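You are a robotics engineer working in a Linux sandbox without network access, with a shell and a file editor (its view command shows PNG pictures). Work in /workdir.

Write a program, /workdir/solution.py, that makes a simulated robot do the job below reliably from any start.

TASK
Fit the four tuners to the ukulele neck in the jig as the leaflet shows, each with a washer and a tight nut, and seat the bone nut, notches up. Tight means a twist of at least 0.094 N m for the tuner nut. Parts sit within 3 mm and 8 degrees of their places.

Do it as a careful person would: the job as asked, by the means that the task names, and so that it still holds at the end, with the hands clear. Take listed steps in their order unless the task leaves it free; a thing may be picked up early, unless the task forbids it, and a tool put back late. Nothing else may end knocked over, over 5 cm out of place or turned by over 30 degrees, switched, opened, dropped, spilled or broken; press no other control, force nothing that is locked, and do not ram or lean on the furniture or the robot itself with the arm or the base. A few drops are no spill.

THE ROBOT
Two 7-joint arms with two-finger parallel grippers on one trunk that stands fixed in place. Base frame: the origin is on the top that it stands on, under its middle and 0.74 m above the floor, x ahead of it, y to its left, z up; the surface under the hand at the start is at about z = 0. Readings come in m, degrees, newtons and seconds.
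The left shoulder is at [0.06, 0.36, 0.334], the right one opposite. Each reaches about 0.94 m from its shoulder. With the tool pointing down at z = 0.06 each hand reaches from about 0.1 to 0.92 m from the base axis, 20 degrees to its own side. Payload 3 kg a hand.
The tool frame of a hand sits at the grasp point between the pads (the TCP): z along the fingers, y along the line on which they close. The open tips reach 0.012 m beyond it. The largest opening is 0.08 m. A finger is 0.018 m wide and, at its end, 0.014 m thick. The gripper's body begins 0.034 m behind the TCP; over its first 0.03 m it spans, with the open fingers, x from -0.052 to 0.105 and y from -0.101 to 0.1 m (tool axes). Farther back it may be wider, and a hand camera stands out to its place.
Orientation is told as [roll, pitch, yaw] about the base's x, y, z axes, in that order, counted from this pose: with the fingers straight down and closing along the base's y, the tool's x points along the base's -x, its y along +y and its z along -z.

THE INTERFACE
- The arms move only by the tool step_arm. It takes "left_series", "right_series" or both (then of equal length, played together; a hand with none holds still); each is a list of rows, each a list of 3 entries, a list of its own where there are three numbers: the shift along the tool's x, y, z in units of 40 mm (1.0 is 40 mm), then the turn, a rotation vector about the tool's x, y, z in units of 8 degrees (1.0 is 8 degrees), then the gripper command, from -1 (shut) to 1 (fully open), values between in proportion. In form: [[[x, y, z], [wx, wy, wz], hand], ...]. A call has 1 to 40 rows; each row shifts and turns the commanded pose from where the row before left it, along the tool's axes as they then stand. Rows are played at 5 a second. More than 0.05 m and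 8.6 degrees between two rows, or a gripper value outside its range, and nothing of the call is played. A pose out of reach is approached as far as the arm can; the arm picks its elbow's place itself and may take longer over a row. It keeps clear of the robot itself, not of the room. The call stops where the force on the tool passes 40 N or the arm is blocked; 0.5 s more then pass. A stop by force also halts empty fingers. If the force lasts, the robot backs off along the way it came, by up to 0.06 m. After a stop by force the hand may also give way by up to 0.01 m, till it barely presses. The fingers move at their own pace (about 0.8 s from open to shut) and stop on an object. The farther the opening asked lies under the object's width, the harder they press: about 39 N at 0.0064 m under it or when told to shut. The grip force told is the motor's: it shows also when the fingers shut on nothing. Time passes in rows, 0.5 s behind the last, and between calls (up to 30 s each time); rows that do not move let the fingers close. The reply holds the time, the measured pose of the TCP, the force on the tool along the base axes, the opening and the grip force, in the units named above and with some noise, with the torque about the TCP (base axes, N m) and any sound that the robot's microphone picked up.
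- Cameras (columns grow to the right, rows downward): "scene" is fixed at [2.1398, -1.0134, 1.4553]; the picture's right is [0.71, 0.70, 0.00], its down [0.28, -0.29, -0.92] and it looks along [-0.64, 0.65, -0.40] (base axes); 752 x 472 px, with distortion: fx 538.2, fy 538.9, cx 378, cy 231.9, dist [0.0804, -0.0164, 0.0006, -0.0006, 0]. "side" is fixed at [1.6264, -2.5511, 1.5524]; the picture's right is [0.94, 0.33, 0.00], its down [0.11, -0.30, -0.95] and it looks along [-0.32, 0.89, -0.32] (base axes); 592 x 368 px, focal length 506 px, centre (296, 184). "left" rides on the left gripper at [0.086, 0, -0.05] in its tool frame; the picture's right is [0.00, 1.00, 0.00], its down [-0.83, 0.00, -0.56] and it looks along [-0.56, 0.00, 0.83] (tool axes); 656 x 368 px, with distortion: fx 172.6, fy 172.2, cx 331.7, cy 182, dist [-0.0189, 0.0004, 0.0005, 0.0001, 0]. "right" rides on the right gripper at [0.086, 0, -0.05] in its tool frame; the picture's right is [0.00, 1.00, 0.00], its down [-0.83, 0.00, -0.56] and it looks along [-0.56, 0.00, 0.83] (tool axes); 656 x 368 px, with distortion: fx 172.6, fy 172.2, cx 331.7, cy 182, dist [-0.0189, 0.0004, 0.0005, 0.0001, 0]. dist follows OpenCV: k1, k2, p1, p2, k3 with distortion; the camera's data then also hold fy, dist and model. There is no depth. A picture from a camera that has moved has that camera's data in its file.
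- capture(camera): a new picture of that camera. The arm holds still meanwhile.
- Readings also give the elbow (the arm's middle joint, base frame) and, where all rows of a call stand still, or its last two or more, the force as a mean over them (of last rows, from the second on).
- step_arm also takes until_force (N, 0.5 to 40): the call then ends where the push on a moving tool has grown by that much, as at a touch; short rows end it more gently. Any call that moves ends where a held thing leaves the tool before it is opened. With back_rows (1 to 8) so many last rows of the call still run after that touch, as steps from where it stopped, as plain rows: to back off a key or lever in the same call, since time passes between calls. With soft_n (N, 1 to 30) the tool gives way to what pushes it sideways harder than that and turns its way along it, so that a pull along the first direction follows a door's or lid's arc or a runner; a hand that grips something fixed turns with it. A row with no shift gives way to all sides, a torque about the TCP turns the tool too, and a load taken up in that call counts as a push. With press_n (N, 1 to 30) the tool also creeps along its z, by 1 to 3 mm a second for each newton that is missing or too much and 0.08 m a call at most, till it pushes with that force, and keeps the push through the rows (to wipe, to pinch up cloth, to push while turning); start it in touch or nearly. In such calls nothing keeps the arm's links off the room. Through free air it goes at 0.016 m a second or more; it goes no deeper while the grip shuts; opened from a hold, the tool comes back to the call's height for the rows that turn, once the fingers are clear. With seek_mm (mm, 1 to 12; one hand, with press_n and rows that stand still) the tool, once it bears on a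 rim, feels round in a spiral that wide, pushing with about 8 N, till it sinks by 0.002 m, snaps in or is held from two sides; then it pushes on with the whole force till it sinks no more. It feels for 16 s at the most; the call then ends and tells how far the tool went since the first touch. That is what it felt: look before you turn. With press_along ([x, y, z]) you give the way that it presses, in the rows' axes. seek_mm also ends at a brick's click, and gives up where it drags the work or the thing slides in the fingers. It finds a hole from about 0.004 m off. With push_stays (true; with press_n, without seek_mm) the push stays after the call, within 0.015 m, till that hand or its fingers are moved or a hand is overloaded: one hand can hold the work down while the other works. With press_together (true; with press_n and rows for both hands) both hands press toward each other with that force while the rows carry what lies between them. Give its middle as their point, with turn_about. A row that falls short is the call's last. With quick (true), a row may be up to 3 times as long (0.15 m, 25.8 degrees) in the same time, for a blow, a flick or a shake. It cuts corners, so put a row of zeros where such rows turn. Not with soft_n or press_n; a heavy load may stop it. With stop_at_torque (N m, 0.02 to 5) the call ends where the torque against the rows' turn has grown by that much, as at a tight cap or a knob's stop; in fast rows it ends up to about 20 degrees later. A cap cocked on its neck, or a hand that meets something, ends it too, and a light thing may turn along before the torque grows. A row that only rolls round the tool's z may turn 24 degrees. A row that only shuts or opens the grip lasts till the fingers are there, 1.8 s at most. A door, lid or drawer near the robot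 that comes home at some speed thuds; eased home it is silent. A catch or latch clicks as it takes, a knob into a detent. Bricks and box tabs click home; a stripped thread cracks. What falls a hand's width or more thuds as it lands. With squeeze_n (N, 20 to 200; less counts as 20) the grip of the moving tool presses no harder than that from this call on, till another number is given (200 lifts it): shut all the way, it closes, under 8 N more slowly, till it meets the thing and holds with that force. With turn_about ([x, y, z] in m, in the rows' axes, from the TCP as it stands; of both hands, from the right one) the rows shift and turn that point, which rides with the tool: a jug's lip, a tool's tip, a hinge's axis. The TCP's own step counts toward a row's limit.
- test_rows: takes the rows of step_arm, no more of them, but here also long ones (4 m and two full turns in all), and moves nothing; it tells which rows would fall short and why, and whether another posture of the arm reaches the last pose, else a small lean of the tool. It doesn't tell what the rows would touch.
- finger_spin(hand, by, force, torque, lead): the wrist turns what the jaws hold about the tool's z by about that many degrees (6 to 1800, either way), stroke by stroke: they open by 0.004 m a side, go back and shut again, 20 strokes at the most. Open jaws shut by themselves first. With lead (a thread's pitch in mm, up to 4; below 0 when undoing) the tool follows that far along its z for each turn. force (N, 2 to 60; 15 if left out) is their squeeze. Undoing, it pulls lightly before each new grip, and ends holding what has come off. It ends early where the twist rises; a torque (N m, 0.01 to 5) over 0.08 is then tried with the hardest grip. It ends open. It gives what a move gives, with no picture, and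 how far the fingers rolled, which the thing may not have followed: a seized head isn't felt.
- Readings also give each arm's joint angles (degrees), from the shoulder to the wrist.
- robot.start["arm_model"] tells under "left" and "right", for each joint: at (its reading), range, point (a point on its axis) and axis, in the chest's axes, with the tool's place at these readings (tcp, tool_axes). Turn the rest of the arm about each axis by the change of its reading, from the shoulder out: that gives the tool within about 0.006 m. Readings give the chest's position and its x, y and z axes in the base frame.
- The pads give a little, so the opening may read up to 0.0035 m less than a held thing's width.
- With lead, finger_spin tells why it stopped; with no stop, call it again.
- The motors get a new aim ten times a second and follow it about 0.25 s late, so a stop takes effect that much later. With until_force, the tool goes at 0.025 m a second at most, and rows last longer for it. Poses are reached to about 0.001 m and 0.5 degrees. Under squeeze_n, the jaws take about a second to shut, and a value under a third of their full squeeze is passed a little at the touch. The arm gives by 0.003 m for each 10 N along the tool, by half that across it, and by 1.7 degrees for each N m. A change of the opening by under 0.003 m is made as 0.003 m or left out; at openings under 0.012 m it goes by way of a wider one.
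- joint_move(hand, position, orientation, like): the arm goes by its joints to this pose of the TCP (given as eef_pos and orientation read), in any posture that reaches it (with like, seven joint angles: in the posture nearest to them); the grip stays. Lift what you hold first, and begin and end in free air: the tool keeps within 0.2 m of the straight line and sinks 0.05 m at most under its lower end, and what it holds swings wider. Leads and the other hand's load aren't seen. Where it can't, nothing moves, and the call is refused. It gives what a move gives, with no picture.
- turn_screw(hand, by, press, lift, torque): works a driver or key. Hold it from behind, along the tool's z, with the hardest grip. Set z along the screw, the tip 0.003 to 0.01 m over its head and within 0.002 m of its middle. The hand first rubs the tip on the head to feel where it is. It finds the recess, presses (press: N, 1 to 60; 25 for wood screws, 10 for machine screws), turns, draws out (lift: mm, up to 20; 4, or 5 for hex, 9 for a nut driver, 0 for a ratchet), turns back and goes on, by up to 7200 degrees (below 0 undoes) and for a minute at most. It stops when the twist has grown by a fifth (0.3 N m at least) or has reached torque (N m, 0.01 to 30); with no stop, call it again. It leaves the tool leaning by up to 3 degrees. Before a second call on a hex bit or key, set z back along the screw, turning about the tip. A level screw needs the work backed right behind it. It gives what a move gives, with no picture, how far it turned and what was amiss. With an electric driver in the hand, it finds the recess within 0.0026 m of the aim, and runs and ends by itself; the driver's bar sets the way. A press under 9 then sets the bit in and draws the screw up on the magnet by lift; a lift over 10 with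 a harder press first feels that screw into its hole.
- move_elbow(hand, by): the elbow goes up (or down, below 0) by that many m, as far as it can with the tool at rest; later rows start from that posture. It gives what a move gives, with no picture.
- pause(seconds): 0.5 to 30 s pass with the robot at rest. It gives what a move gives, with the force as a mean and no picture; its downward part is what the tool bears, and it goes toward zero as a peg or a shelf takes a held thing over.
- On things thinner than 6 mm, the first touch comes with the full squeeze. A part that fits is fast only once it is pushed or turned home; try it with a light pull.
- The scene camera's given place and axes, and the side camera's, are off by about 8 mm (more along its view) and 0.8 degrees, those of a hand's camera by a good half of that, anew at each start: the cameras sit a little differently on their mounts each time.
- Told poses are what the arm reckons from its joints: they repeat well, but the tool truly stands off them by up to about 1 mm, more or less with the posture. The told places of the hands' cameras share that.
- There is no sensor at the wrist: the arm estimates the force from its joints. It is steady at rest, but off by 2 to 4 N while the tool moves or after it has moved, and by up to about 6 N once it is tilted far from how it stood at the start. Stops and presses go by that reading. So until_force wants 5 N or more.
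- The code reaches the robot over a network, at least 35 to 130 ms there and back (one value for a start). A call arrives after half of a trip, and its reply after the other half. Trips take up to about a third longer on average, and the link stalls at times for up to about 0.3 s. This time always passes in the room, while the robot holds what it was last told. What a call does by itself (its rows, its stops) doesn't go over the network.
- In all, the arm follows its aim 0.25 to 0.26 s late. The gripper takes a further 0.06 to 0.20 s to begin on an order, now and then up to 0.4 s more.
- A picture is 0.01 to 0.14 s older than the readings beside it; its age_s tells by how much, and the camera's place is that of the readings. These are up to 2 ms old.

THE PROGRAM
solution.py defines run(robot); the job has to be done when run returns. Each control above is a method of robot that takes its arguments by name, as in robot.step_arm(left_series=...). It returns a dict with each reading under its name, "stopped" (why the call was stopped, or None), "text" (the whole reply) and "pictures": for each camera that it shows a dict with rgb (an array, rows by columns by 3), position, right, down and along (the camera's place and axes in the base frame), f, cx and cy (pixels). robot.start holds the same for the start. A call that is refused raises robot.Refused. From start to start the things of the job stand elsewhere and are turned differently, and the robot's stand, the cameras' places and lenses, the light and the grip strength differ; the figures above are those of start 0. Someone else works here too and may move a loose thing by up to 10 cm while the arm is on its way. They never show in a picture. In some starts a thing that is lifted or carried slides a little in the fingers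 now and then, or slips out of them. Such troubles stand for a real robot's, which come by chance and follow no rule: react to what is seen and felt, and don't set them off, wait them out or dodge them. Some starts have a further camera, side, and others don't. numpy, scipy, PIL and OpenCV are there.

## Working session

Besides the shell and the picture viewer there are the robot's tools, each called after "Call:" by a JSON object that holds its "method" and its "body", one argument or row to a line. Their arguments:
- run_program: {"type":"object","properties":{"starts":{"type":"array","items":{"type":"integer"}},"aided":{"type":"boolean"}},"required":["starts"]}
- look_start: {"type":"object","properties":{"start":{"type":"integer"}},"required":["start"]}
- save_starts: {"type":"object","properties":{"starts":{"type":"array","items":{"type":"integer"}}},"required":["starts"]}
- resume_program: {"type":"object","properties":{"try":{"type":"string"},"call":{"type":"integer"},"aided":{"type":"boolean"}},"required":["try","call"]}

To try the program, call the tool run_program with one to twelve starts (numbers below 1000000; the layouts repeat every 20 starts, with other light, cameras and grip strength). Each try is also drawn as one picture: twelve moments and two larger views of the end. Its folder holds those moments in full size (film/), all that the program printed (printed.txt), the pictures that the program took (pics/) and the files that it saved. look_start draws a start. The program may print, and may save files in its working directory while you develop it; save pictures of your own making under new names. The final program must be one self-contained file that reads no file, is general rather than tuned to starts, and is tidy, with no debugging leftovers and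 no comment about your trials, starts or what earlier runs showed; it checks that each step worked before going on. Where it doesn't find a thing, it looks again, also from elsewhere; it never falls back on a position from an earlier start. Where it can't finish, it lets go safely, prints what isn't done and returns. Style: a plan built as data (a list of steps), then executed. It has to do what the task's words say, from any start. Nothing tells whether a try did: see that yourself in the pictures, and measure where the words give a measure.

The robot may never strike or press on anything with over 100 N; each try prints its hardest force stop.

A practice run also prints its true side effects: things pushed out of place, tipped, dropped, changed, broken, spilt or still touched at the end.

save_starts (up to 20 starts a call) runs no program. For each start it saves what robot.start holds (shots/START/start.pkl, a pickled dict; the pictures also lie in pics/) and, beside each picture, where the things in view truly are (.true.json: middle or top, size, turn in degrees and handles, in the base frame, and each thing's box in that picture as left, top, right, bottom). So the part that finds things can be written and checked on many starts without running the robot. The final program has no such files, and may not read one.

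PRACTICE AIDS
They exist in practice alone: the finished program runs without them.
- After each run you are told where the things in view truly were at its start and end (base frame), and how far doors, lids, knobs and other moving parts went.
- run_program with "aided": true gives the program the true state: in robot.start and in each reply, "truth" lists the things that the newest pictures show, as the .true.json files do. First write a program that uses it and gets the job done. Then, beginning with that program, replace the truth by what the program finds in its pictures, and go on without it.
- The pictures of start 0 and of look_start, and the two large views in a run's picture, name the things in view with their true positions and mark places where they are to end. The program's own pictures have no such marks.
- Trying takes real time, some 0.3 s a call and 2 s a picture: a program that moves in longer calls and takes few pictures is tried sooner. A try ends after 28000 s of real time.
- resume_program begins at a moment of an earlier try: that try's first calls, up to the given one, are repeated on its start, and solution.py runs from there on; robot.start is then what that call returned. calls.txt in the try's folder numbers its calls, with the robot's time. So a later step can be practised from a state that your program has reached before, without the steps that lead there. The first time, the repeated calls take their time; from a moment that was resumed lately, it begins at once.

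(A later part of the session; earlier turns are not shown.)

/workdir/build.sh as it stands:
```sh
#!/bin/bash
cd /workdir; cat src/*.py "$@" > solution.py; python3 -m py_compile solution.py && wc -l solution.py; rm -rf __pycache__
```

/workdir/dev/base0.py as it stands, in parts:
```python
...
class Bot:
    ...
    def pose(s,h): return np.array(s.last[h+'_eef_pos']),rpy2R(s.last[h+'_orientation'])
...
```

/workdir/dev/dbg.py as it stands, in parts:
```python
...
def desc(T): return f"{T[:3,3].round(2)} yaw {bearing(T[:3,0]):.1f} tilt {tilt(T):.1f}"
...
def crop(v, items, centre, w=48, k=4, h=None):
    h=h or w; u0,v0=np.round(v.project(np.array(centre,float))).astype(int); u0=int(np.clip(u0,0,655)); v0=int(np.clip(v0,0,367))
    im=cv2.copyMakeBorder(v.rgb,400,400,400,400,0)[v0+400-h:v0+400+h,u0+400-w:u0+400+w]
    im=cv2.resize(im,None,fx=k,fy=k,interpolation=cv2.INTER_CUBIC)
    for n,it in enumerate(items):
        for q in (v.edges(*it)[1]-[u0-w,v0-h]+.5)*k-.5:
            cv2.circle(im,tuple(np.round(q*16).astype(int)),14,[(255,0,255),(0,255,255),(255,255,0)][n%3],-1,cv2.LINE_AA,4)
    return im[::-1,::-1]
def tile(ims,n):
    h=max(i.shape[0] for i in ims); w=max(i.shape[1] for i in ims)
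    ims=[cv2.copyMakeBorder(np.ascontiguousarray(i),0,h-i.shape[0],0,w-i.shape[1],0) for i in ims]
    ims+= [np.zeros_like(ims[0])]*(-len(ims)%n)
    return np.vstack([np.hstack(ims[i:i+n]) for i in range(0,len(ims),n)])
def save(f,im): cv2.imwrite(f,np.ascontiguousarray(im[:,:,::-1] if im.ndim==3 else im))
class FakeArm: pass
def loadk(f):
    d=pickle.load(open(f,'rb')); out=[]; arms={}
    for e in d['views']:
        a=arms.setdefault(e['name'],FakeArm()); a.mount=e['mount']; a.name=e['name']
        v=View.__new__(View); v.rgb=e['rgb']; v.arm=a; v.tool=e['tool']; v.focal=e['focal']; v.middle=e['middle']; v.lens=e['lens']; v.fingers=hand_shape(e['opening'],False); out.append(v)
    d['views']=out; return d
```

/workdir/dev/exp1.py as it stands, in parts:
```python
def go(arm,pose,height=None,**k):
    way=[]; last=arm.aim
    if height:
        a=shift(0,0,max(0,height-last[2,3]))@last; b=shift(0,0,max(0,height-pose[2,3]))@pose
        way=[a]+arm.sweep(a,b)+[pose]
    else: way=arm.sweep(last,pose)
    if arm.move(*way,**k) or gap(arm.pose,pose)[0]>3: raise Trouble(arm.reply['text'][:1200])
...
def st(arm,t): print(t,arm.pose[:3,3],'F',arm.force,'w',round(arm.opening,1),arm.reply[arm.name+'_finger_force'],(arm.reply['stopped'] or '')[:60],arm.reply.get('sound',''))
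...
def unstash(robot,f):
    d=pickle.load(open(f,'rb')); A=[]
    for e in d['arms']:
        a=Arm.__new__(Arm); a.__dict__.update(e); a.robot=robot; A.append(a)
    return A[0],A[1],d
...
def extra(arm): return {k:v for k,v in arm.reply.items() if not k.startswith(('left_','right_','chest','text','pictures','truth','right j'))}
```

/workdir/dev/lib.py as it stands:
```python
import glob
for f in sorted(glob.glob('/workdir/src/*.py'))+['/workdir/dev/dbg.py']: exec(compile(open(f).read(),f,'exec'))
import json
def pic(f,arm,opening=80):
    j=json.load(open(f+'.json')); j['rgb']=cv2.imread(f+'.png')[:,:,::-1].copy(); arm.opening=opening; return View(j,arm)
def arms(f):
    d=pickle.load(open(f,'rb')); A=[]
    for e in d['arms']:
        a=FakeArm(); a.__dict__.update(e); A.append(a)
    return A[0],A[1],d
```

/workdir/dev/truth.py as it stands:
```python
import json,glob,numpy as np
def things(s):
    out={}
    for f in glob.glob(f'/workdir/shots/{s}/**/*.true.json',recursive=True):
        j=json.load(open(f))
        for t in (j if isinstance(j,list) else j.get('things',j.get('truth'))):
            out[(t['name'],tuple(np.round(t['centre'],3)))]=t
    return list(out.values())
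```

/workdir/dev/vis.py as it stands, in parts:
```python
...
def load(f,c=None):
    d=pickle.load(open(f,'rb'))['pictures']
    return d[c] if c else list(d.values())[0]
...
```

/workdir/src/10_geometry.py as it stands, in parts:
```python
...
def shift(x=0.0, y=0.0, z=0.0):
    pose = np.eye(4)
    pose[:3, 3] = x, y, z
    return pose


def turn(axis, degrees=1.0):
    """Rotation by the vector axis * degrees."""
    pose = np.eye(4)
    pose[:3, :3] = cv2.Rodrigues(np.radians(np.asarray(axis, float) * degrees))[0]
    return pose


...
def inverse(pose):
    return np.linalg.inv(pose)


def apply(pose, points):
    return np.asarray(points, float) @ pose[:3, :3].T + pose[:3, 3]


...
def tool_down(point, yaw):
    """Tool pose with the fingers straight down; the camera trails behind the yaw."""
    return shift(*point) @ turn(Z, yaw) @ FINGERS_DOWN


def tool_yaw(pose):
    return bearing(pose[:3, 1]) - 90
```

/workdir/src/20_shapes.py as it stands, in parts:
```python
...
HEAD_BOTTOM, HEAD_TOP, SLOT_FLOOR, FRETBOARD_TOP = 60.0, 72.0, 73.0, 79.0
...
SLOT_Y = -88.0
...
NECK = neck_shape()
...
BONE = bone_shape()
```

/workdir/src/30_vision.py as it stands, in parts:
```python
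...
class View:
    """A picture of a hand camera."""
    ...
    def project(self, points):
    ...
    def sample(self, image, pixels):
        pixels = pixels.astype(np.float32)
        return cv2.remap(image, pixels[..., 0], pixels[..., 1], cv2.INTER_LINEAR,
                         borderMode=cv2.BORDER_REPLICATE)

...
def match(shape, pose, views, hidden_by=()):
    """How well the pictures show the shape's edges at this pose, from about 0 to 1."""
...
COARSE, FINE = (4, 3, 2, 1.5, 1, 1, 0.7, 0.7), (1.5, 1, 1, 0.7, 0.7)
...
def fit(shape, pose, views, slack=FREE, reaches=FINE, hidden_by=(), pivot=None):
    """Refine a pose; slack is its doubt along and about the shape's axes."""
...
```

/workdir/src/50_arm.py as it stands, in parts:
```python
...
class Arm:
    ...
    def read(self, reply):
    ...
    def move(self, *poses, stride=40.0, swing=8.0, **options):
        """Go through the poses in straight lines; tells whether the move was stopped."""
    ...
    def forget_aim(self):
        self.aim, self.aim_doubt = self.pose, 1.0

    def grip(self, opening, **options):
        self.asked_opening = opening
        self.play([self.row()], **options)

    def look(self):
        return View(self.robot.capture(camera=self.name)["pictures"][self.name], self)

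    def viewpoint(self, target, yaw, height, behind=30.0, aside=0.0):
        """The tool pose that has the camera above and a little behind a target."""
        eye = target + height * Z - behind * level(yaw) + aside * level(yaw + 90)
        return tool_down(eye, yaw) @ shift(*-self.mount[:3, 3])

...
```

Call:
{"method": "resume_program", "body": {
  "try": "019_start6",
  "call": 150
}}

```text
start 6: the program ran to its end; ended at 455 s after 18 calls; force stops 0; side effects: none; picture: runs/023_start6/film.png
truly, at the start (base frame, m): ukulele tuner middle [0.558, -0.226, 0.032], turned 129.0 degrees; ukulele tuner middle [0.47, -0.203, 0.032], turned -107.0 degrees; ukulele tuner middle [0.477, -0.344, 0.022], turned -162.0 degrees; ukulele tuner middle [0.329, -0.285, 0.032], turned 58.0 degrees; ukulele neck middle [0.54, 0.062, 0.038], turned 90.0 degrees; brass tuner washer middle [0.375, 0.318, 0.019], turned 90.0 degrees; brass tuner washer middle [0.375, 0.364, 0.019], turned 90.0 degrees; brass tuner washer middle [0.329, 0.318, 0.019], turned 90.0 degrees; brass tuner washer middle [0.329, 0.364, 0.019], turned 90.0 degrees; white bone nut middle [0.492, 0.386, 0.015], turned 23.0 degrees; tuner nut middle [0.554, 0.318, 0.013], turned 57.0 degrees; tuner nut middle [0.602, 0.45, 0.003], turned -179.0 degrees; tuner nut middle [0.337, 0.455, 0.003], turned 89.0 degrees; tuner nut middle [0.369, 0.455, 0.003], turned -3.0 degrees; ukulele board middle [0.445, 0.06, 0.024], turned 90.0 degrees; maple neck jig middle [0.375, 0.06, 0.033], turned 90.0 degrees
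truly, at the end (base frame, m): ukulele tuner middle [0.407, -0.11, 0.069], turned 91.0 degrees; ukulele tuner middle [0.407, -0.065, 0.069], turned 88.0 degrees; ukulele tuner middle [0.343, -0.111, 0.069], turned 91.0 degrees; ukulele tuner middle [0.343, -0.065, 0.069], turned 91.0 degrees; ukulele neck middle [0.374, 0.063, 0.05], turned 90.0 degrees; brass tuner washer middle [0.393, -0.066, 0.073], turned 82.0 degrees; tuner nut middle [0.393, -0.066, 0.077], turned -29.0 degrees; maple neck jig middle [0.373, 0.06, 0.033], turned 91.0 degrees; ukulele board middle [0.445, 0.06, 0.024], turned 90.0 degrees; ukulele leaflet middle [0.17, 0.06, 0.133], turned 90.0 degrees; brown carton left bottom flap middle [0.427, -0.058, -0.345], turned to -1.1 degrees (shut 90.0, open 0.0)
truly, parts that move: brown carton right bottom flap turns from 90 (shut) to 0 (open) degrees: 1 at the start, 1 to 1 on the way, 1 at the end; brown carton left bottom flap turns from 90 (shut) to 0 (open) degrees: -1.1 at the start, -1.1 to -1.1 on the way, -1.1 at the end
nut [554.08 318.3   10.  ] yaw 24.9 tilt 0.0 0.514114093114806
grip [554.4 318.5  23.2] F [-2.8  0.3 -1.3] w 12.0 39.2  
  held [ 0.12  0.   13.2 ] [-0.35  0.1  12.68] 0.36 err [ 0.63 -0.44 17.2 ] -95.3
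  down [393.8 -66.7  93.5] F [-0.5  1.2  0.9] w 12.0 39.1 stopped in row 10 (left hand): the force on the tool changed 
  err [0.33 0.16 0.8 ] {'stopped': "stopped in row 10 (left hand): the force on the tool changed by as much as was asked; the commanded pose now lies on the row's line, as far along as the tool got", 'time_s': 297.8, "left joints allow a turn about the tool's z of": [210.0, -200.0], 'stopped in row 10 (left hand)': "the force on the tool changed by as much as was asked; the commanded pose now lies on the row's line, as far along as the tool got"}
spin [393.4 -65.1  91. ] F [-0.7  0.8 -1.5] w 20.4 0.0  
{'stopped': None, 'time_s': 337.9, 'fingers rolled': 720.0, 'strokes': 5} [-0.07  1.76 -1.7 ] 84
spin [393.  -65.9  88.6] F [-1.2  1.3 -0.5] w 21.4 0.0  
{'stopped': None, 'time_s': 385.9, 'fingers rolled': 720.0, 'strokes': 5} [-0.47  0.96 -4.1 ] 84
spin [392.8 -66.2  85.9] F [-0.2  1.2 -0.5] w 20.4 0.2  
{'stopped': None, 'time_s': 434.2, 'fingers rolled': 720.0, 'strokes': 5} [-0.67  0.66 -6.8 ] 84
spin [392.8 -66.5  86.3] F [-1.9  1.   0.3] w 21.4 0.1 the twist at the wrist rose to the torque asked for 
{'stopped': 'the twist at the wrist rose to the torque asked for', 'time_s': 454.9, 'fingers rolled': 11.0, 'strokes': 2} [-0.67  0.36 -6.4 ] -119
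```

View /workdir/runs/023_start6/dbg.png

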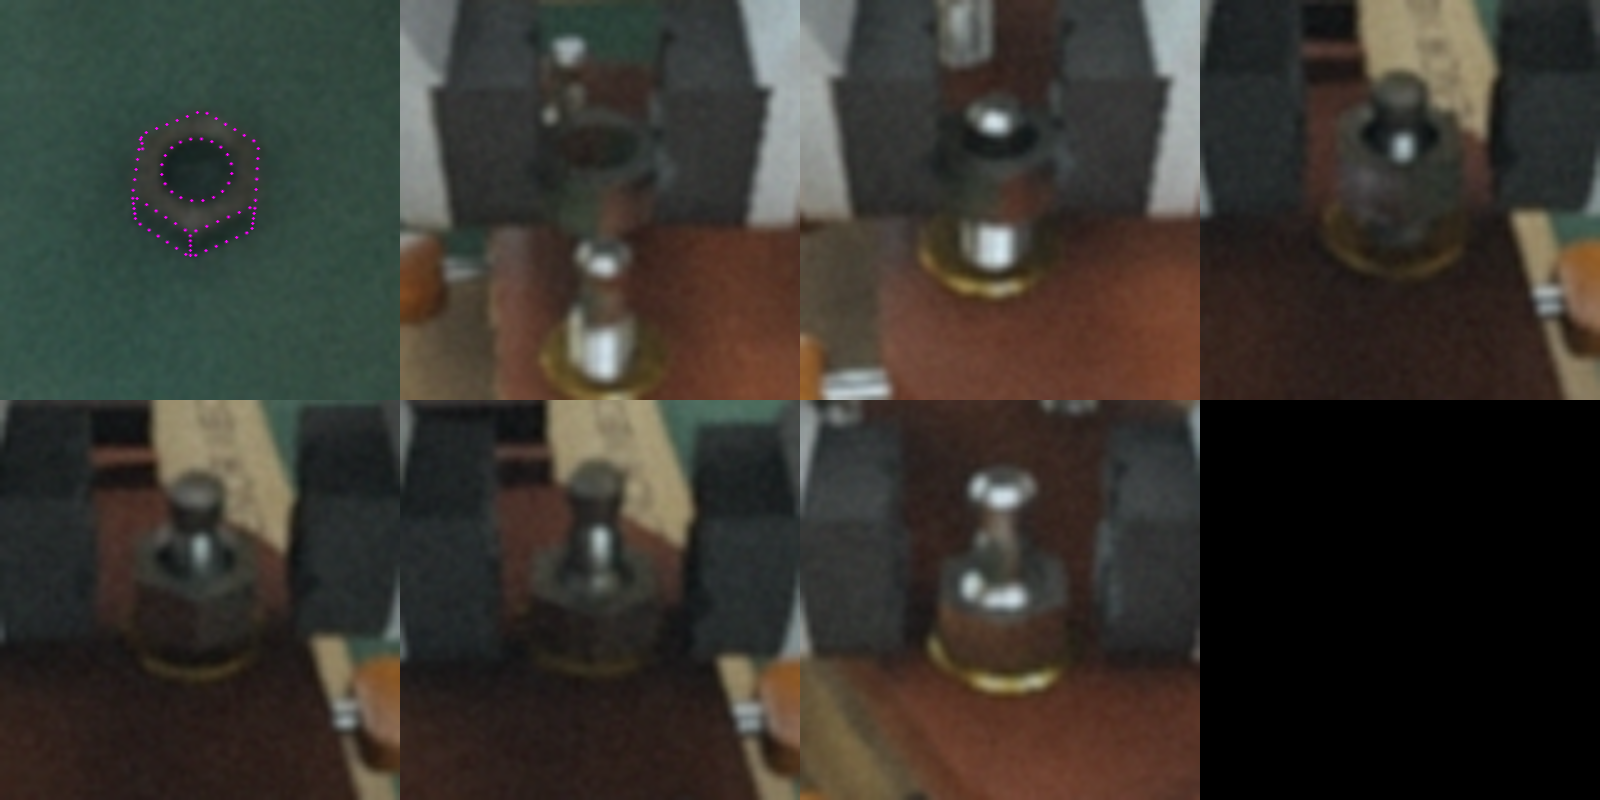

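```bash
cd /workdir && tail -3 runs/023_start6/calls.txt; cat > dev/exp10r.py <<'EOF'
def tr(robot,name):
    T=robot.capture(camera='left')['truth']
    return [(t['name'][-6:],t['centre'],t['yaw']) for t in T if (t['name'] in('tuner nut','maple neck jig','ukulele tuner') and abs(t['centre'][1]+.066)<.01 and t['centre'][0]>.38) or 'jig' in t['name']]
def run(robot):
    L,R,d=unstash(robot,'/workdir/runs/023_start6/s9.pkl'); L.read(robot.start); L.forget_aim(); L.asked_opening=21
    print(tr(robot,0))
    for tq in (.13,.2,.3,.45,.7,1.0):
        L.read(robot.finger_spin(hand='left',by=180,force=15,torque=tq,lead=1.0)); print(tq,{k:v for k,v in extra(L).items()},L.pose[:3,3],tr(robot,0))
EOF
./build.sh dev/dbg.py dev/exp1.py dev/exp10r.py
```

```text
166 434.3 s capture
167 454.9 s finger_spin
168 455.0 s capture
642 solution.py
```

Call:
{"method": "resume_program", "body": {
  "try": "023_start6",
  "call": 167,
  "aided": true
}}

```text
start 6: the program ran to its end; ended at 553 s after 13 calls; force stops 0; side effects: none; picture: runs/024_start6/film.png
truly, at the start (base frame, m): ukulele tuner middle [0.558, -0.226, 0.032], turned 129.0 degrees; ukulele tuner middle [0.47, -0.203, 0.032], turned -107.0 degrees; ukulele tuner middle [0.477, -0.344, 0.022], turned -162.0 degrees; ukulele tuner middle [0.329, -0.285, 0.032], turned 58.0 degrees; ukulele neck middle [0.54, 0.062, 0.038], turned 90.0 degrees; brass tuner washer middle [0.375, 0.318, 0.019], turned 90.0 degrees; brass tuner washer middle [0.375, 0.364, 0.019], turned 90.0 degrees; brass tuner washer middle [0.329, 0.318, 0.019], turned 90.0 degrees; brass tuner washer middle [0.329, 0.364, 0.019], turned 90.0 degrees; white bone nut middle [0.492, 0.386, 0.015], turned 23.0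 degrees; tuner nut middle [0.554, 0.318, 0.013], turned 57.0 degrees; tuner nut middle [0.602, 0.45, 0.003], turned -179.0 degrees; tuner nut middle [0.337, 0.455, 0.003], turned 89.0 degrees; tuner nut middle [0.369, 0.455, 0.003], turned -3.0 degrees; ukulele board middle [0.445, 0.06, 0.024], turned 90.0 degrees; maple neck jig middle [0.375, 0.06, 0.033], turned 90.0 degrees
truly, at the end (base frame, m): ukulele tuner middle [0.406, -0.11, 0.069], turned 91.0 degrees; ukulele tuner middle [0.406, -0.065, 0.069], turned 88.0 degrees; ukulele tuner middle [0.342, -0.111, 0.069], turned 90.0 degrees; ukulele tuner middle [0.342, -0.065, 0.069], turned 91.0 degrees; ukulele neck middle [0.374, 0.063, 0.05], turned 90.0 degrees; brass tuner washer middle [0.393, -0.066, 0.073], turned 82.0 degrees; tuner nut middle [0.393, -0.066, 0.077], turned -45.0 degrees; maple neck jig middle [0.372, 0.061, 0.033], turned 91.0 degrees; ukulele board middle [0.445, 0.06, 0.024], turned 90.0 degrees; ukulele leaflet middle [0.17, 0.06, 0.133], turned 90.0 degrees; brown carton left bottom flap middle [0.427, -0.058, -0.345], turned to -1.1 degrees (shut 90.0, open 0.0)
truly, parts that move: brown carton right bottom flap turns from 90 (shut) to 0 (open) degrees: 1 at the start, 1 to 1 on the way, 1 at the end; brown carton left bottom flap turns from 90 (shut) to 0 (open) degrees: -1.1 at the start, -1.1 to -1.1 on the way, -1.1 at the end
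[(' tuner', [0.407, -0.065, 0.069], 88.0), ('er nut', [0.393, -0.066, 0.077], -29.0), ('ck jig', [0.373, 0.06, 0.033], 91.0)]
0.13 {'stopped': 'the twist at the wrist rose to the torque asked for', 'time_s': 466.0, 'fingers rolled': 2.0, 'strokes': 2} [392.7 -66.5  86.4] [(' tuner', [0.407, -0.065, 0.069], 88.0), ('er nut', [0.393, -0.066, 0.077], -34.0), ('ck jig', [0.373, 0.06, 0.033], 91.0)]
0.2 {'stopped': 'the twist at the wrist rose to the torque asked for', 'time_s': 478.0, 'fingers rolled': 2.0, 'strokes': 2} [392.5 -66.5  86.4] [(' tuner', [0.407, -0.065, 0.069], 88.0), ('er nut', [0.393, -0.066, 0.077], -42.0), ('ck jig', [0.373, 0.06, 0.033], 91.0)]
0.3 {'stopped': None, 'time_s': 497.3, 'fingers rolled': 180.0, 'strokes': 3} [393.1 -65.8  86.3] [(' tuner', [0.406, -0.065, 0.069], 88.0), ('er nut', [0.393, -0.066, 0.077], -44.0), ('ck jig', [0.373, 0.06, 0.033], 91.0)]
0.45 {'stopped': None, 'time_s': 515.9, 'fingers rolled': 180.0, 'strokes': 3} [393.  -65.9  86.5] [(' tuner', [0.406, -0.065, 0.069], 88.0), ('er nut', [0.393, -0.066, 0.077], -45.0), ('ck jig', [0.373, 0.06, 0.033], 91.0)]
0.7 {'stopped': None, 'time_s': 534.5, 'fingers rolled': 180.0, 'strokes': 3} [393.2 -65.3  87.1] [(' tuner', [0.406, -0.065, 0.069], 88.0), ('er nut', [0.393, -0.066, 0.077], -45.0), ('ck jig', [0.373, 0.06, 0.033], 91.0)]
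1.0 {'stopped': None, 'time_s': 553.2, 'fingers rolled': 180.0, 'strokes': 3} [393.  -65.2  87.6] [(' tuner', [0.406, -0.065, 0.069], 88.0), ('er nut', [0.393, -0.066, 0.077], -45.0), ('ck jig', [0.372, 0.061, 0.033], 91.0)]
```

```bash
cd /workdir
cat > dev/exp11r.py <<'EOF'
def run(robot):
    L,R,d=unstash(robot,'/workdir/runs/023_start6/s9.pkl'); L.read(robot.start); L.forget_aim(); L.asked_opening=21; ims=[]
    L.move(shift(0,0,70)@L.aim,stride=15); V=[]
    for yaw in (-90,0):
        go(L,L.viewpoint(apply(d['neck'],(0,-95,76)),yaw,95,35),150); V.append(L.look())
    neck=fit(NECK,d['neck'],V,(1,1,.5,.3,.3,.5),pivot=(0,-88,76)); print('neck',desc(neck),match(NECK,neck,V)); ims+=[crop(v,[(NECK,neck)][:k],apply(neck,(0,-88,76)),40,5) for v in V for k in (0,1)]
    B=shift(492,386,10)@turn(Z,23-90); go(L,L.viewpoint(B[:3,3],-157,90,45),150); v=L.look()
    B=fit(BONE,B,[v],(2,2,0,0,0,5),COARSE); print('bone',desc(B),match(BONE,B,[v])); ims.append(crop(v,[(BONE,B)],B[:3,3],40,5))
    G=B@tool_down((0,0,16.9),-90); L.asked_opening=18
    go(L,shift(0,0,25)@G); L.move(G,stride=8,until_force=8); L.grip(0); st(L,'grip'); held=inverse(L.pose)@B; held[1,3]=0
    L.move(shift(0,0,25)@L.aim,stride=8)
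    goal=neck@shift(0,SLOT_Y,SLOT_FLOOR)@turn(Z,90)@inverse(held)
    go(L,shift(0,0,10)@goal,150); v=L.look(); Bh=fit(BONE,L.pose@held,[v],(.3,1,.5,2,0,0)); print('  held',held[:3,3],(inverse(L.pose)@Bh)[:3,3],round(match(BONE,Bh,[v]),2),'err',(L.pose-goal)[:3,3],tool_yaw(goal))
    ims.append(crop(v,[],Bh[:3,3],40,5))
    for z in (6,4.5,3.5,2.5,1.5,.5):
        L.move(shift(0,0,z)@goal,stride=1,until_force=10); print(z,(L.pose-goal)[:3,3],L.force,bool(L.reply['stopped']))
    ims.append(crop(L.look(),[],Bh[:3,3]-(0,0,10),40,5))
    L.grip(16); L.move(shift(0,0,25)@L.aim,stride=8); print([t['centre'] for t in robot.capture(camera='left')['truth'] if 'bone' in t['name']])
    L.grip(0); top=tool_down(apply(neck,(0,SLOT_Y,83+12.4)),0); L.move(shift(0,0,5)@top)
    for f in (6,15,25):
        L.move(shift(0,0,-10)@top,stride=1,until_force=f); print(f,(L.pose-top)[:3,3],extra(L).keys(),[t['centre'] for t in robot.capture(camera='left')['truth'] if 'bone' in t['name']])
    L.move(shift(0,0,40)@top); L.asked_opening=60; go(L,L.viewpoint(apply(neck,(0,-88,76)),0,75,70)); ims.append(crop(L.look(),[],apply(neck,(0,-88,76)),40,5))
    save('dbg.png',tile(ims,4))
EOF
./build.sh dev/dbg.py dev/exp1.py dev/exp11r.py
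```

```text
657 solution.py
```

Call:
{"method": "resume_program", "body": {
  "try": "023_start6",
  "call": 167,
  "aided": true
}}

```text
start 6: the program crashed; ended at 506 s after 33 calls; force stops 1, the hardest at 40 N; side effects: none; picture: runs/025_start6/film.png
truly, at the start (base frame, m): ukulele tuner middle [0.558, -0.226, 0.032], turned 129.0 degrees; ukulele tuner middle [0.47, -0.203, 0.032], turned -107.0 degrees; ukulele tuner middle [0.477, -0.344, 0.022], turned -162.0 degrees; ukulele tuner middle [0.329, -0.285, 0.032], turned 58.0 degrees; ukulele neck middle [0.54, 0.062, 0.038], turned 90.0 degrees; brass tuner washer middle [0.375, 0.318, 0.019], turned 90.0 degrees; brass tuner washer middle [0.375, 0.364, 0.019], turned 90.0 degrees; brass tuner washer middle [0.329, 0.318, 0.019], turned 90.0 degrees; brass tuner washer middle [0.329, 0.364, 0.019], turned 90.0 degrees; white bone nut middle [0.492, 0.386, 0.015], turned 23.0 degrees; tuner nut middle [0.554, 0.318, 0.013], turned 57.0 degrees; tuner nut middle [0.602, 0.45, 0.003], turned -179.0 degrees; tuner nut middle [0.337, 0.455, 0.003], turned 89.0 degrees; tuner nut middle [0.369, 0.455, 0.003], turned -3.0 degrees; ukulele board middle [0.445, 0.06, 0.024], turned 90.0 degrees; maple neck jig middle [0.375, 0.06, 0.033], turned 90.0 degrees
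truly, at the end (base frame, m): ukulele tuner middle [0.408, -0.112, 0.069], turned 91.0 degrees; ukulele tuner middle [0.407, -0.067, 0.069], turned 88.0 degrees; ukulele tuner middle [0.343, -0.113, 0.069], turned 91.0 degrees; ukulele tuner middle [0.343, -0.067, 0.069], turned 91.0 degrees; ukulele neck middle [0.375, 0.061, 0.05], turned 90.0 degrees; brass tuner washer middle [0.394, -0.068, 0.073], turned 82.0 degrees; tuner nut middle [0.394, -0.068, 0.077], turned -29.0 degrees; tuner nut middle [0.602, 0.45, 0.003], turned -179.0 degrees; maple neck jig middle [0.373, 0.059, 0.033], turned 91.0 degrees; ukulele board middle [0.445, 0.06, 0.024], turned 90.0 degrees; ukulele leaflet middle [0.17, 0.06, 0.133], turned 90.0 degrees
truly, parts that move: brown carton left bottom flap turns from 90 (shut) to 0 (open) degrees: -1.1 at the start, -1.1 to -1.1 on the way, -1.1 at the end; brown carton right bottom flap turns from 90 (shut) to 0 (open) degrees: 1 at the start, 1 to 1 on the way, 1 at the end
 -0.41  6.43] [-0.3 -0.2  0.5] False
4.5 [ 0.23 -0.31  4.73] [-1.1  0.7  2.1] False
3.5 [ 0.13 -0.11  3.73] [-1.7 -0.7  2.5] False
2.5 [ 0.03 -0.11  2.43] [-1.8 -0.4  2. ] False
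1.5 [-0.07 -0.21  1.63] [-1.9  0.4  2.6] False
0.5 [ 0.03 -0.11  0.63] [-1.1  0.5  2.8] False
[[0.492, 0.386, 0.015]]
6 [ 0.2  -0.41 -4.66] dict_keys(['stopped', 'time_s', "left joints allow a turn about the tool's z of", 'stopped in row 13 (left hand)']) []
15 [ 0.2  -0.51 -4.76] dict_keys(['stopped', 'time_s', "left joints allow a turn about the tool's z of"]) []
25 [ 0.4  -0.61 -4.96] dict_keys(['stopped', 'time_s', "left joints allow a turn about the tool's z of"]) []
Traceback (most recent call last):
  File "solution.py", line 656, in run
    L.move(shift(0,0,40)@top); L.asked_opening=60; go(L,L.viewpoint(apply(neck,(0,-88,76)),0,75,70)); ims.append(crop(L.look(),[],apply(neck,(0,-88,76)),40,5))
                                                   ~~^^^^^^^^^^^^^^^^^^^^^^^^^^^^^^^^^^^^^^^^^^^^^^^
  File "solution.py", line 610, in go
    if arm.move(*way,**k) or gap(arm.pose,pose)[0]>3: raise Trouble(arm.reply['text'][:1200])
                                                      ^^^^^^^^^^^^^^^^^^^^^^^^^^^^^^^^^^^^^^^
<run_path>.Trouble: time_s: 505.6
left_eef_pos: [0.3887, -0.0275, 0.1036]
left_orientation: [0.1, 0.3, 0.4]
left_contact_force: [-1.9, -1.8, 0.9]
left_mean force: [-2.86, 2.49, 2.72]
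left_ft_torque: [-0.07, -0.04, 0.06]
left_width: 0.0482
left_finger_force: 0.3
left_joint angles: [28.2, 17.9, 20.1, 135.4, -12.4, 28.6, 58.8]
left_elbow: [0.1971, 0.254, 0.6111]
right_eef_pos: [0.4511, -0.5603, 0.3009]
right_orientation: [0.0, 0.0, 0.3]
right_contact_force: [-0.5, -0.5, -0.1]
right_mean force: [-0.37, -0.36, -0.11]
right_ft_torque: [0.02, 0.03, 0.05]
right_width: 0.0197
right_finger_force: 0.0
right_joint angles: [-66.8, -21.0, 38.1, 141.1, 15.4, 56.7, -39.5]
right_elbow: [0.0861, -0.292, 0.6519]
left joints allow a turn about the tool's z of: [300.0, -70.0]
chest position: [-0.0001, -0.0, 0.3339]
chest axes: [[1.0, 0.0, 0.0], [0.0, 1.0, 0.0], [0.0, 0.0, 1.0]]
stops so far: 1, the hardest at 40 N
stopped in row 3 (left hand): the force on the tool passed its limit at 40 N (the readings are from after the stop); the commanded pose is now the measured one
```

```bash
cd /workdir && head -6 runs/025_start6/printed.txt | cut -c1-200; python3 - <<'EOF'
exec(open('/workdir/dev/lib.py').read())
fs=sorted(glob.glob('/workdir/runs/025_start6/pics/*left.png'))[-9:]
ims=[cv2.resize(cv2.imread(f)[::-1,::-1,::-1][90:300,220:430],None,fx=2.3,fy=2.3,interpolation=cv2.INTER_CUBIC) for f in fs[:6]]
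save('/workdir/v/a.png',tile(ims,3))
EOF
```

```text
neck [372.83  61.18   0.72] yaw 0.2 tilt 0.9 0.5381732761531527
bone [490.56 385.99  10.  ] yaw -64.3 tilt 0.0 -0.10795511517215421
grip [490.9 385.8  32.1] F [-3.2  0.1  0.1] w 0.0 27.1  
  held [-0.19  0.   22.1 ] [-0.36  0.07 22.  ] 0.14 err [-0.67  0.19  9.03] 0.2889047874559907
6 [ 0.13 -0.41  6.43] [-0.3 -0.2  0.5] False
4.5 [ 0.23 -0.31  4.73] [-1.1  0.7  2.1] False
```

View /workdir/v/a.png

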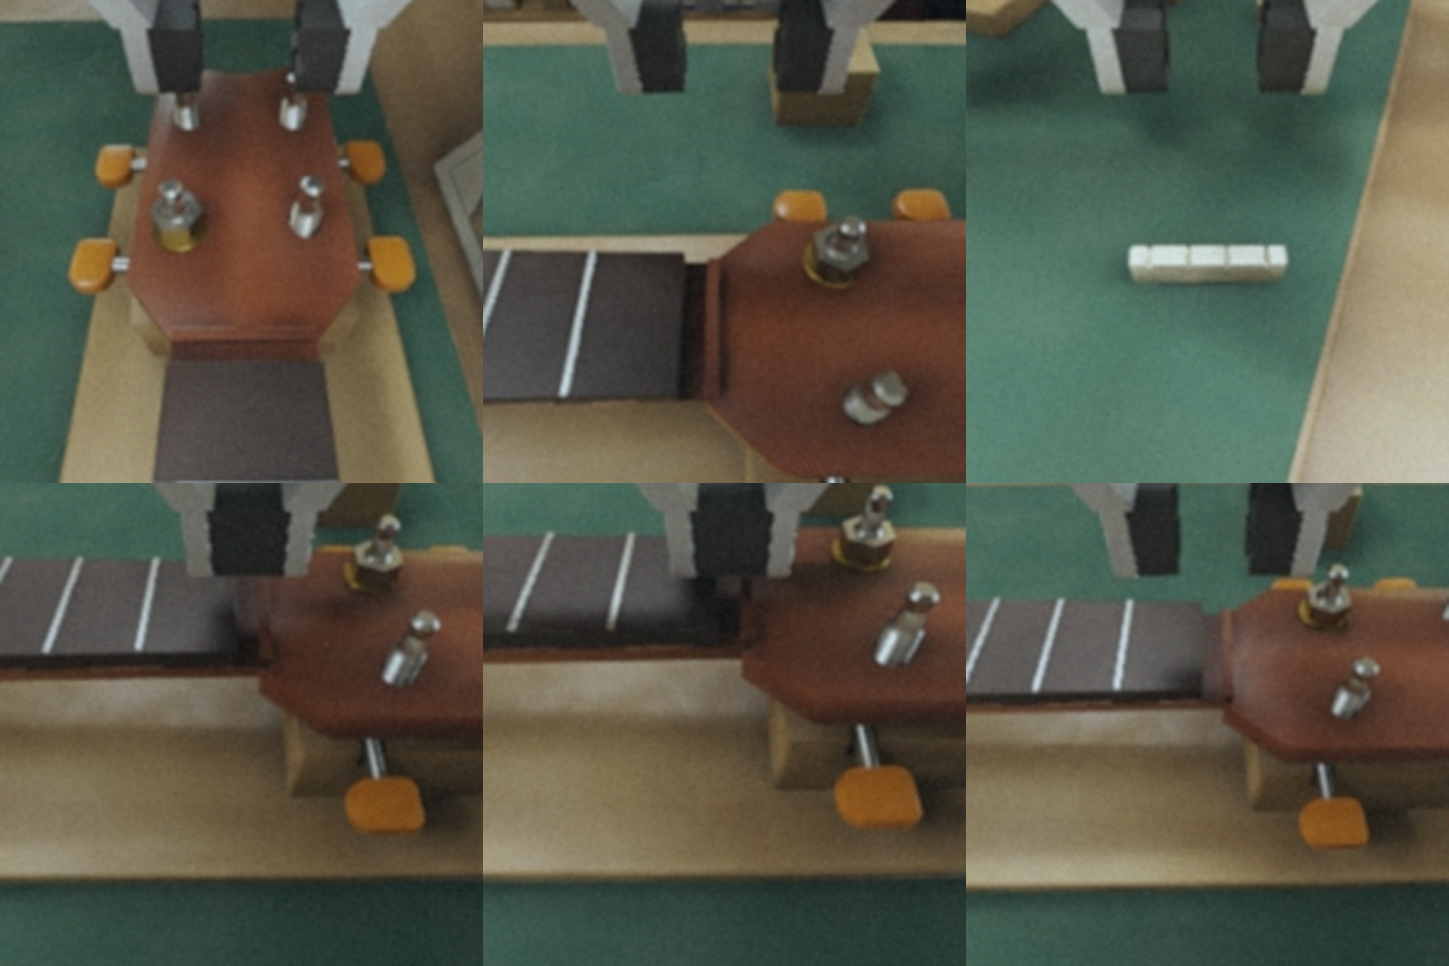

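```bash
cd /workdir && sed -i 's/turn(Z,23-90); go(L,L.viewpoint(B\[:3,3\],-157/turn(Z,23); go(L,L.viewpoint(B[:3,3],-67/; s/(0,-88,76)),0,75,70)/(0,-88,76)),0,100,60)/' dev/exp11r.py && ./build.sh dev/dbg.py dev/exp1.py dev/exp11r.py
```

```text
657 solution.py
```

Call:
{"method": "resume_program", "body": {
  "try": "023_start6",
  "call": 167,
  "aided": true
}}

```text
start 6: the program ran to its end; ended at 502 s after 34 calls; force stops 0; side effects: none; picture: runs/026_start6/film.png
truly, at the start (base frame, m): ukulele tuner middle [0.558, -0.226, 0.032], turned 129.0 degrees; ukulele tuner middle [0.47, -0.203, 0.032], turned -107.0 degrees; ukulele tuner middle [0.477, -0.344, 0.022], turned -162.0 degrees; ukulele tuner middle [0.329, -0.285, 0.032], turned 58.0 degrees; ukulele neck middle [0.54, 0.062, 0.038], turned 90.0 degrees; brass tuner washer middle [0.375, 0.318, 0.019], turned 90.0 degrees; brass tuner washer middle [0.375, 0.364, 0.019], turned 90.0 degrees; brass tuner washer middle [0.329, 0.318, 0.019], turned 90.0 degrees; brass tuner washer middle [0.329, 0.364, 0.019], turned 90.0 degrees; white bone nut middle [0.492, 0.386, 0.015], turned 23.0 degrees; tuner nut middle [0.554, 0.318, 0.013], turned 57.0 degrees; tuner nut middle [0.602, 0.45, 0.003], turned -179.0 degrees; tuner nut middle [0.337, 0.455, 0.003], turned 89.0 degrees; tuner nut middle [0.369, 0.455, 0.003], turned -3.0 degrees; ukulele board middle [0.445, 0.06, 0.024], turned 90.0 degrees; maple neck jig middle [0.375, 0.06, 0.033], turned 90.0 degrees
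truly, at the end (base frame, m): ukulele tuner middle [0.408, -0.11, 0.069], turned 91.0 degrees; ukulele tuner middle [0.407, -0.065, 0.069], turned 88.0 degrees; ukulele tuner middle [0.343, -0.111, 0.069], turned 91.0 degrees; ukulele tuner middle [0.343, -0.065, 0.069], turned 91.0 degrees; ukulele neck middle [0.374, 0.063, 0.05], turned 90.0 degrees; brass tuner washer middle [0.393, -0.066, 0.073], turned 82.0 degrees; white bone nut middle [0.374, -0.027, 0.078], turned 90.0 degrees; tuner nut middle [0.394, -0.066, 0.077], turned -29.0 degrees; tuner nut middle [0.602, 0.45, 0.003], turned -179.0 degrees; maple neck jig middle [0.373, 0.06, 0.033], turned 91.0 degrees; ukulele board middle [0.445, 0.06, 0.024], turned 90.0 degrees; ukulele leaflet middle [0.17, 0.06, 0.133], turned 90.0 degrees
truly, parts that move: brown carton left bottom flap turns from 90 (shut) to 0 (open) degrees: -1.1 at the start, -1.1 to -1.1 on the way, -1.1 at the end; brown carton right bottom flap turns from 90 (shut) to 0 (open) degrees: 1 at the start, 1 to 1 on the way, 1 at the end
neck [372.83  61.18   0.72] yaw 0.2 tilt 0.9 0.5381732761531527
bone [491.35 386.1   10.  ] yaw 23.0 tilt 0.0 0.7310293045234588
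grip [491.5 385.8  27.3] F [-2.2 -0.3  0.1] w 4.1 39.2  
  held [ 0.34  0.   17.3 ] [-0.1  -0.22 17.12] 0.58 err [-0.76 -0.13  9.64] 0.21840436868635038
6 [-0.36 -0.03  6.24] [-0.6  0.3  1.3] False
4.5 [-0.36 -0.23  4.64] [-0.5  1.2  1. ] False
3.5 [-0.46 -0.13  3.74] [-1.2  1.9  0.9] False
2.5 [-0.16  0.07  2.84] [-0.2  1.7  0. ] False
1.5 [-0.16 -0.13  1.64] [-0.1  0.6  0.1] False
0.5 [-0.26  0.17  0.84] [-1.1  1.   1.1] False
[[0.374, -0.027, 0.078]]
6 [-0.2  -1.01 -0.96] dict_keys(['stopped', 'time_s', "left joints allow a turn about the tool's z of", 'stopped in row 10 (left hand)']) [[0.374, -0.028, 0.078]]
15 [ 0.4  -0.41 -0.96] dict_keys(['stopped', 'time_s', "left joints allow a turn about the tool's z of", 'stopped in row 8 (left hand)']) [[0.375, -0.027, 0.078]]
25 [ 0.5  -0.61 -1.26] dict_keys(['stopped', 'time_s', "left joints allow a turn about the tool's z of"]) [[0.375, -0.027, 0.077]]
```

```bash
cd /workdir
cat > dev/lib.py <<'EOF'
import glob,json
for f in sorted(glob.glob('/workdir/src/*.py'))+['/workdir/dev/dbg.py']: exec(compile(open(f).read(),f,'exec'))
def pic(f,opening=80,mount=None):
    j=json.load(open(f+'.json')); j['rgb']=cv2.imread(f+'.png')[:,:,::-1].copy(); a=FakeArm(); a.opening=opening
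    C=shift(*np.array(j['position'])*1000); C[:3,:3]=Rotation.from_matrix(np.stack([j['right'],j['down'],j['along']],1)).as_matrix()
    M=shift(86,0,-50); M[:3,:3]=Rotation.from_matrix(np.array([[0,1,0],[-.827,0,-.5625],[-.5625,0,.827]]).T).as_matrix()
    a.pose=C@inverse(M); a.mount=M if mount is None else mount; return View(j,a)
def ortho(v,x0,x1,y0,y1,z,k=4,grid=10):
    xs=np.arange(x0,x1,1/k); ys=np.arange(y1,y0,-1/k); P=np.dstack([*np.meshgrid(xs,ys),np.full((len(ys),len(xs)),z)])
    im=v.sample(v.rgb,v.project(P)).copy()
    for x in range(int(np.ceil(x0/grid))*grid,int(x1),grid):
        for y in range(int(np.ceil(y0/grid))*grid,int(y1),grid): cv2.circle(im,(int((x-x0)*k),int((y1-y)*k)),2 if x%50==0 and y%50==0 else 1,(255,0,255) if x%50==0 and y%50==0 else (255,255,0),-1)
    return im
EOF
cat > /tmp/a.py <<'EOF'
exec(open('/workdir/dev/lib.py').read())
d=loadk('/workdir/runs/019_start6/posts.pkl'); V=d['views']
print([v.eye for v in V])
ims=[ortho(V[2],480,600,-170,-30,48),ortho(V[1],480,600,-170,-30,48),ortho(V[0],480,600,-170,-30,48)]
save('/workdir/v/a.png',tile(ims,3))
exec(open('/workdir/dev/truth.py').read())
for s in range(20):
    T=things(s); j=np.array([t for t in T if 'jig' in t['name']][0]['centre'])
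    for t in T:
        if 'leaflet' in t['name']: print(s,(np.array(t['centre'])-j)[:2]*1000,t['size'],t['yaw'],end='; ')
print(); print({t['name'] for s in range(20) for t in things(s)})
EOF
python3 /tmp/a.py
```

```text
[array([339.86, -89.27, 182.09]), array([374.56, -54.13, 182.24]), array([410.35, -88.15, 182.45])]
12 [-205.    0.] [0.42, 0.193, 0.265] 90.0; 14 [-210.   26.] [0.42, 0.193, 0.265] 88.0; 15 [-208.   17.] [0.42, 0.193, 0.265] 90.0; 
{'brass tuner washer', 'ukulele board', 'ukulele tuner', 'maple neck jig', 'tuner nut', 'ukulele leaflet', 'white bone nut', 'ukulele neck'}
```

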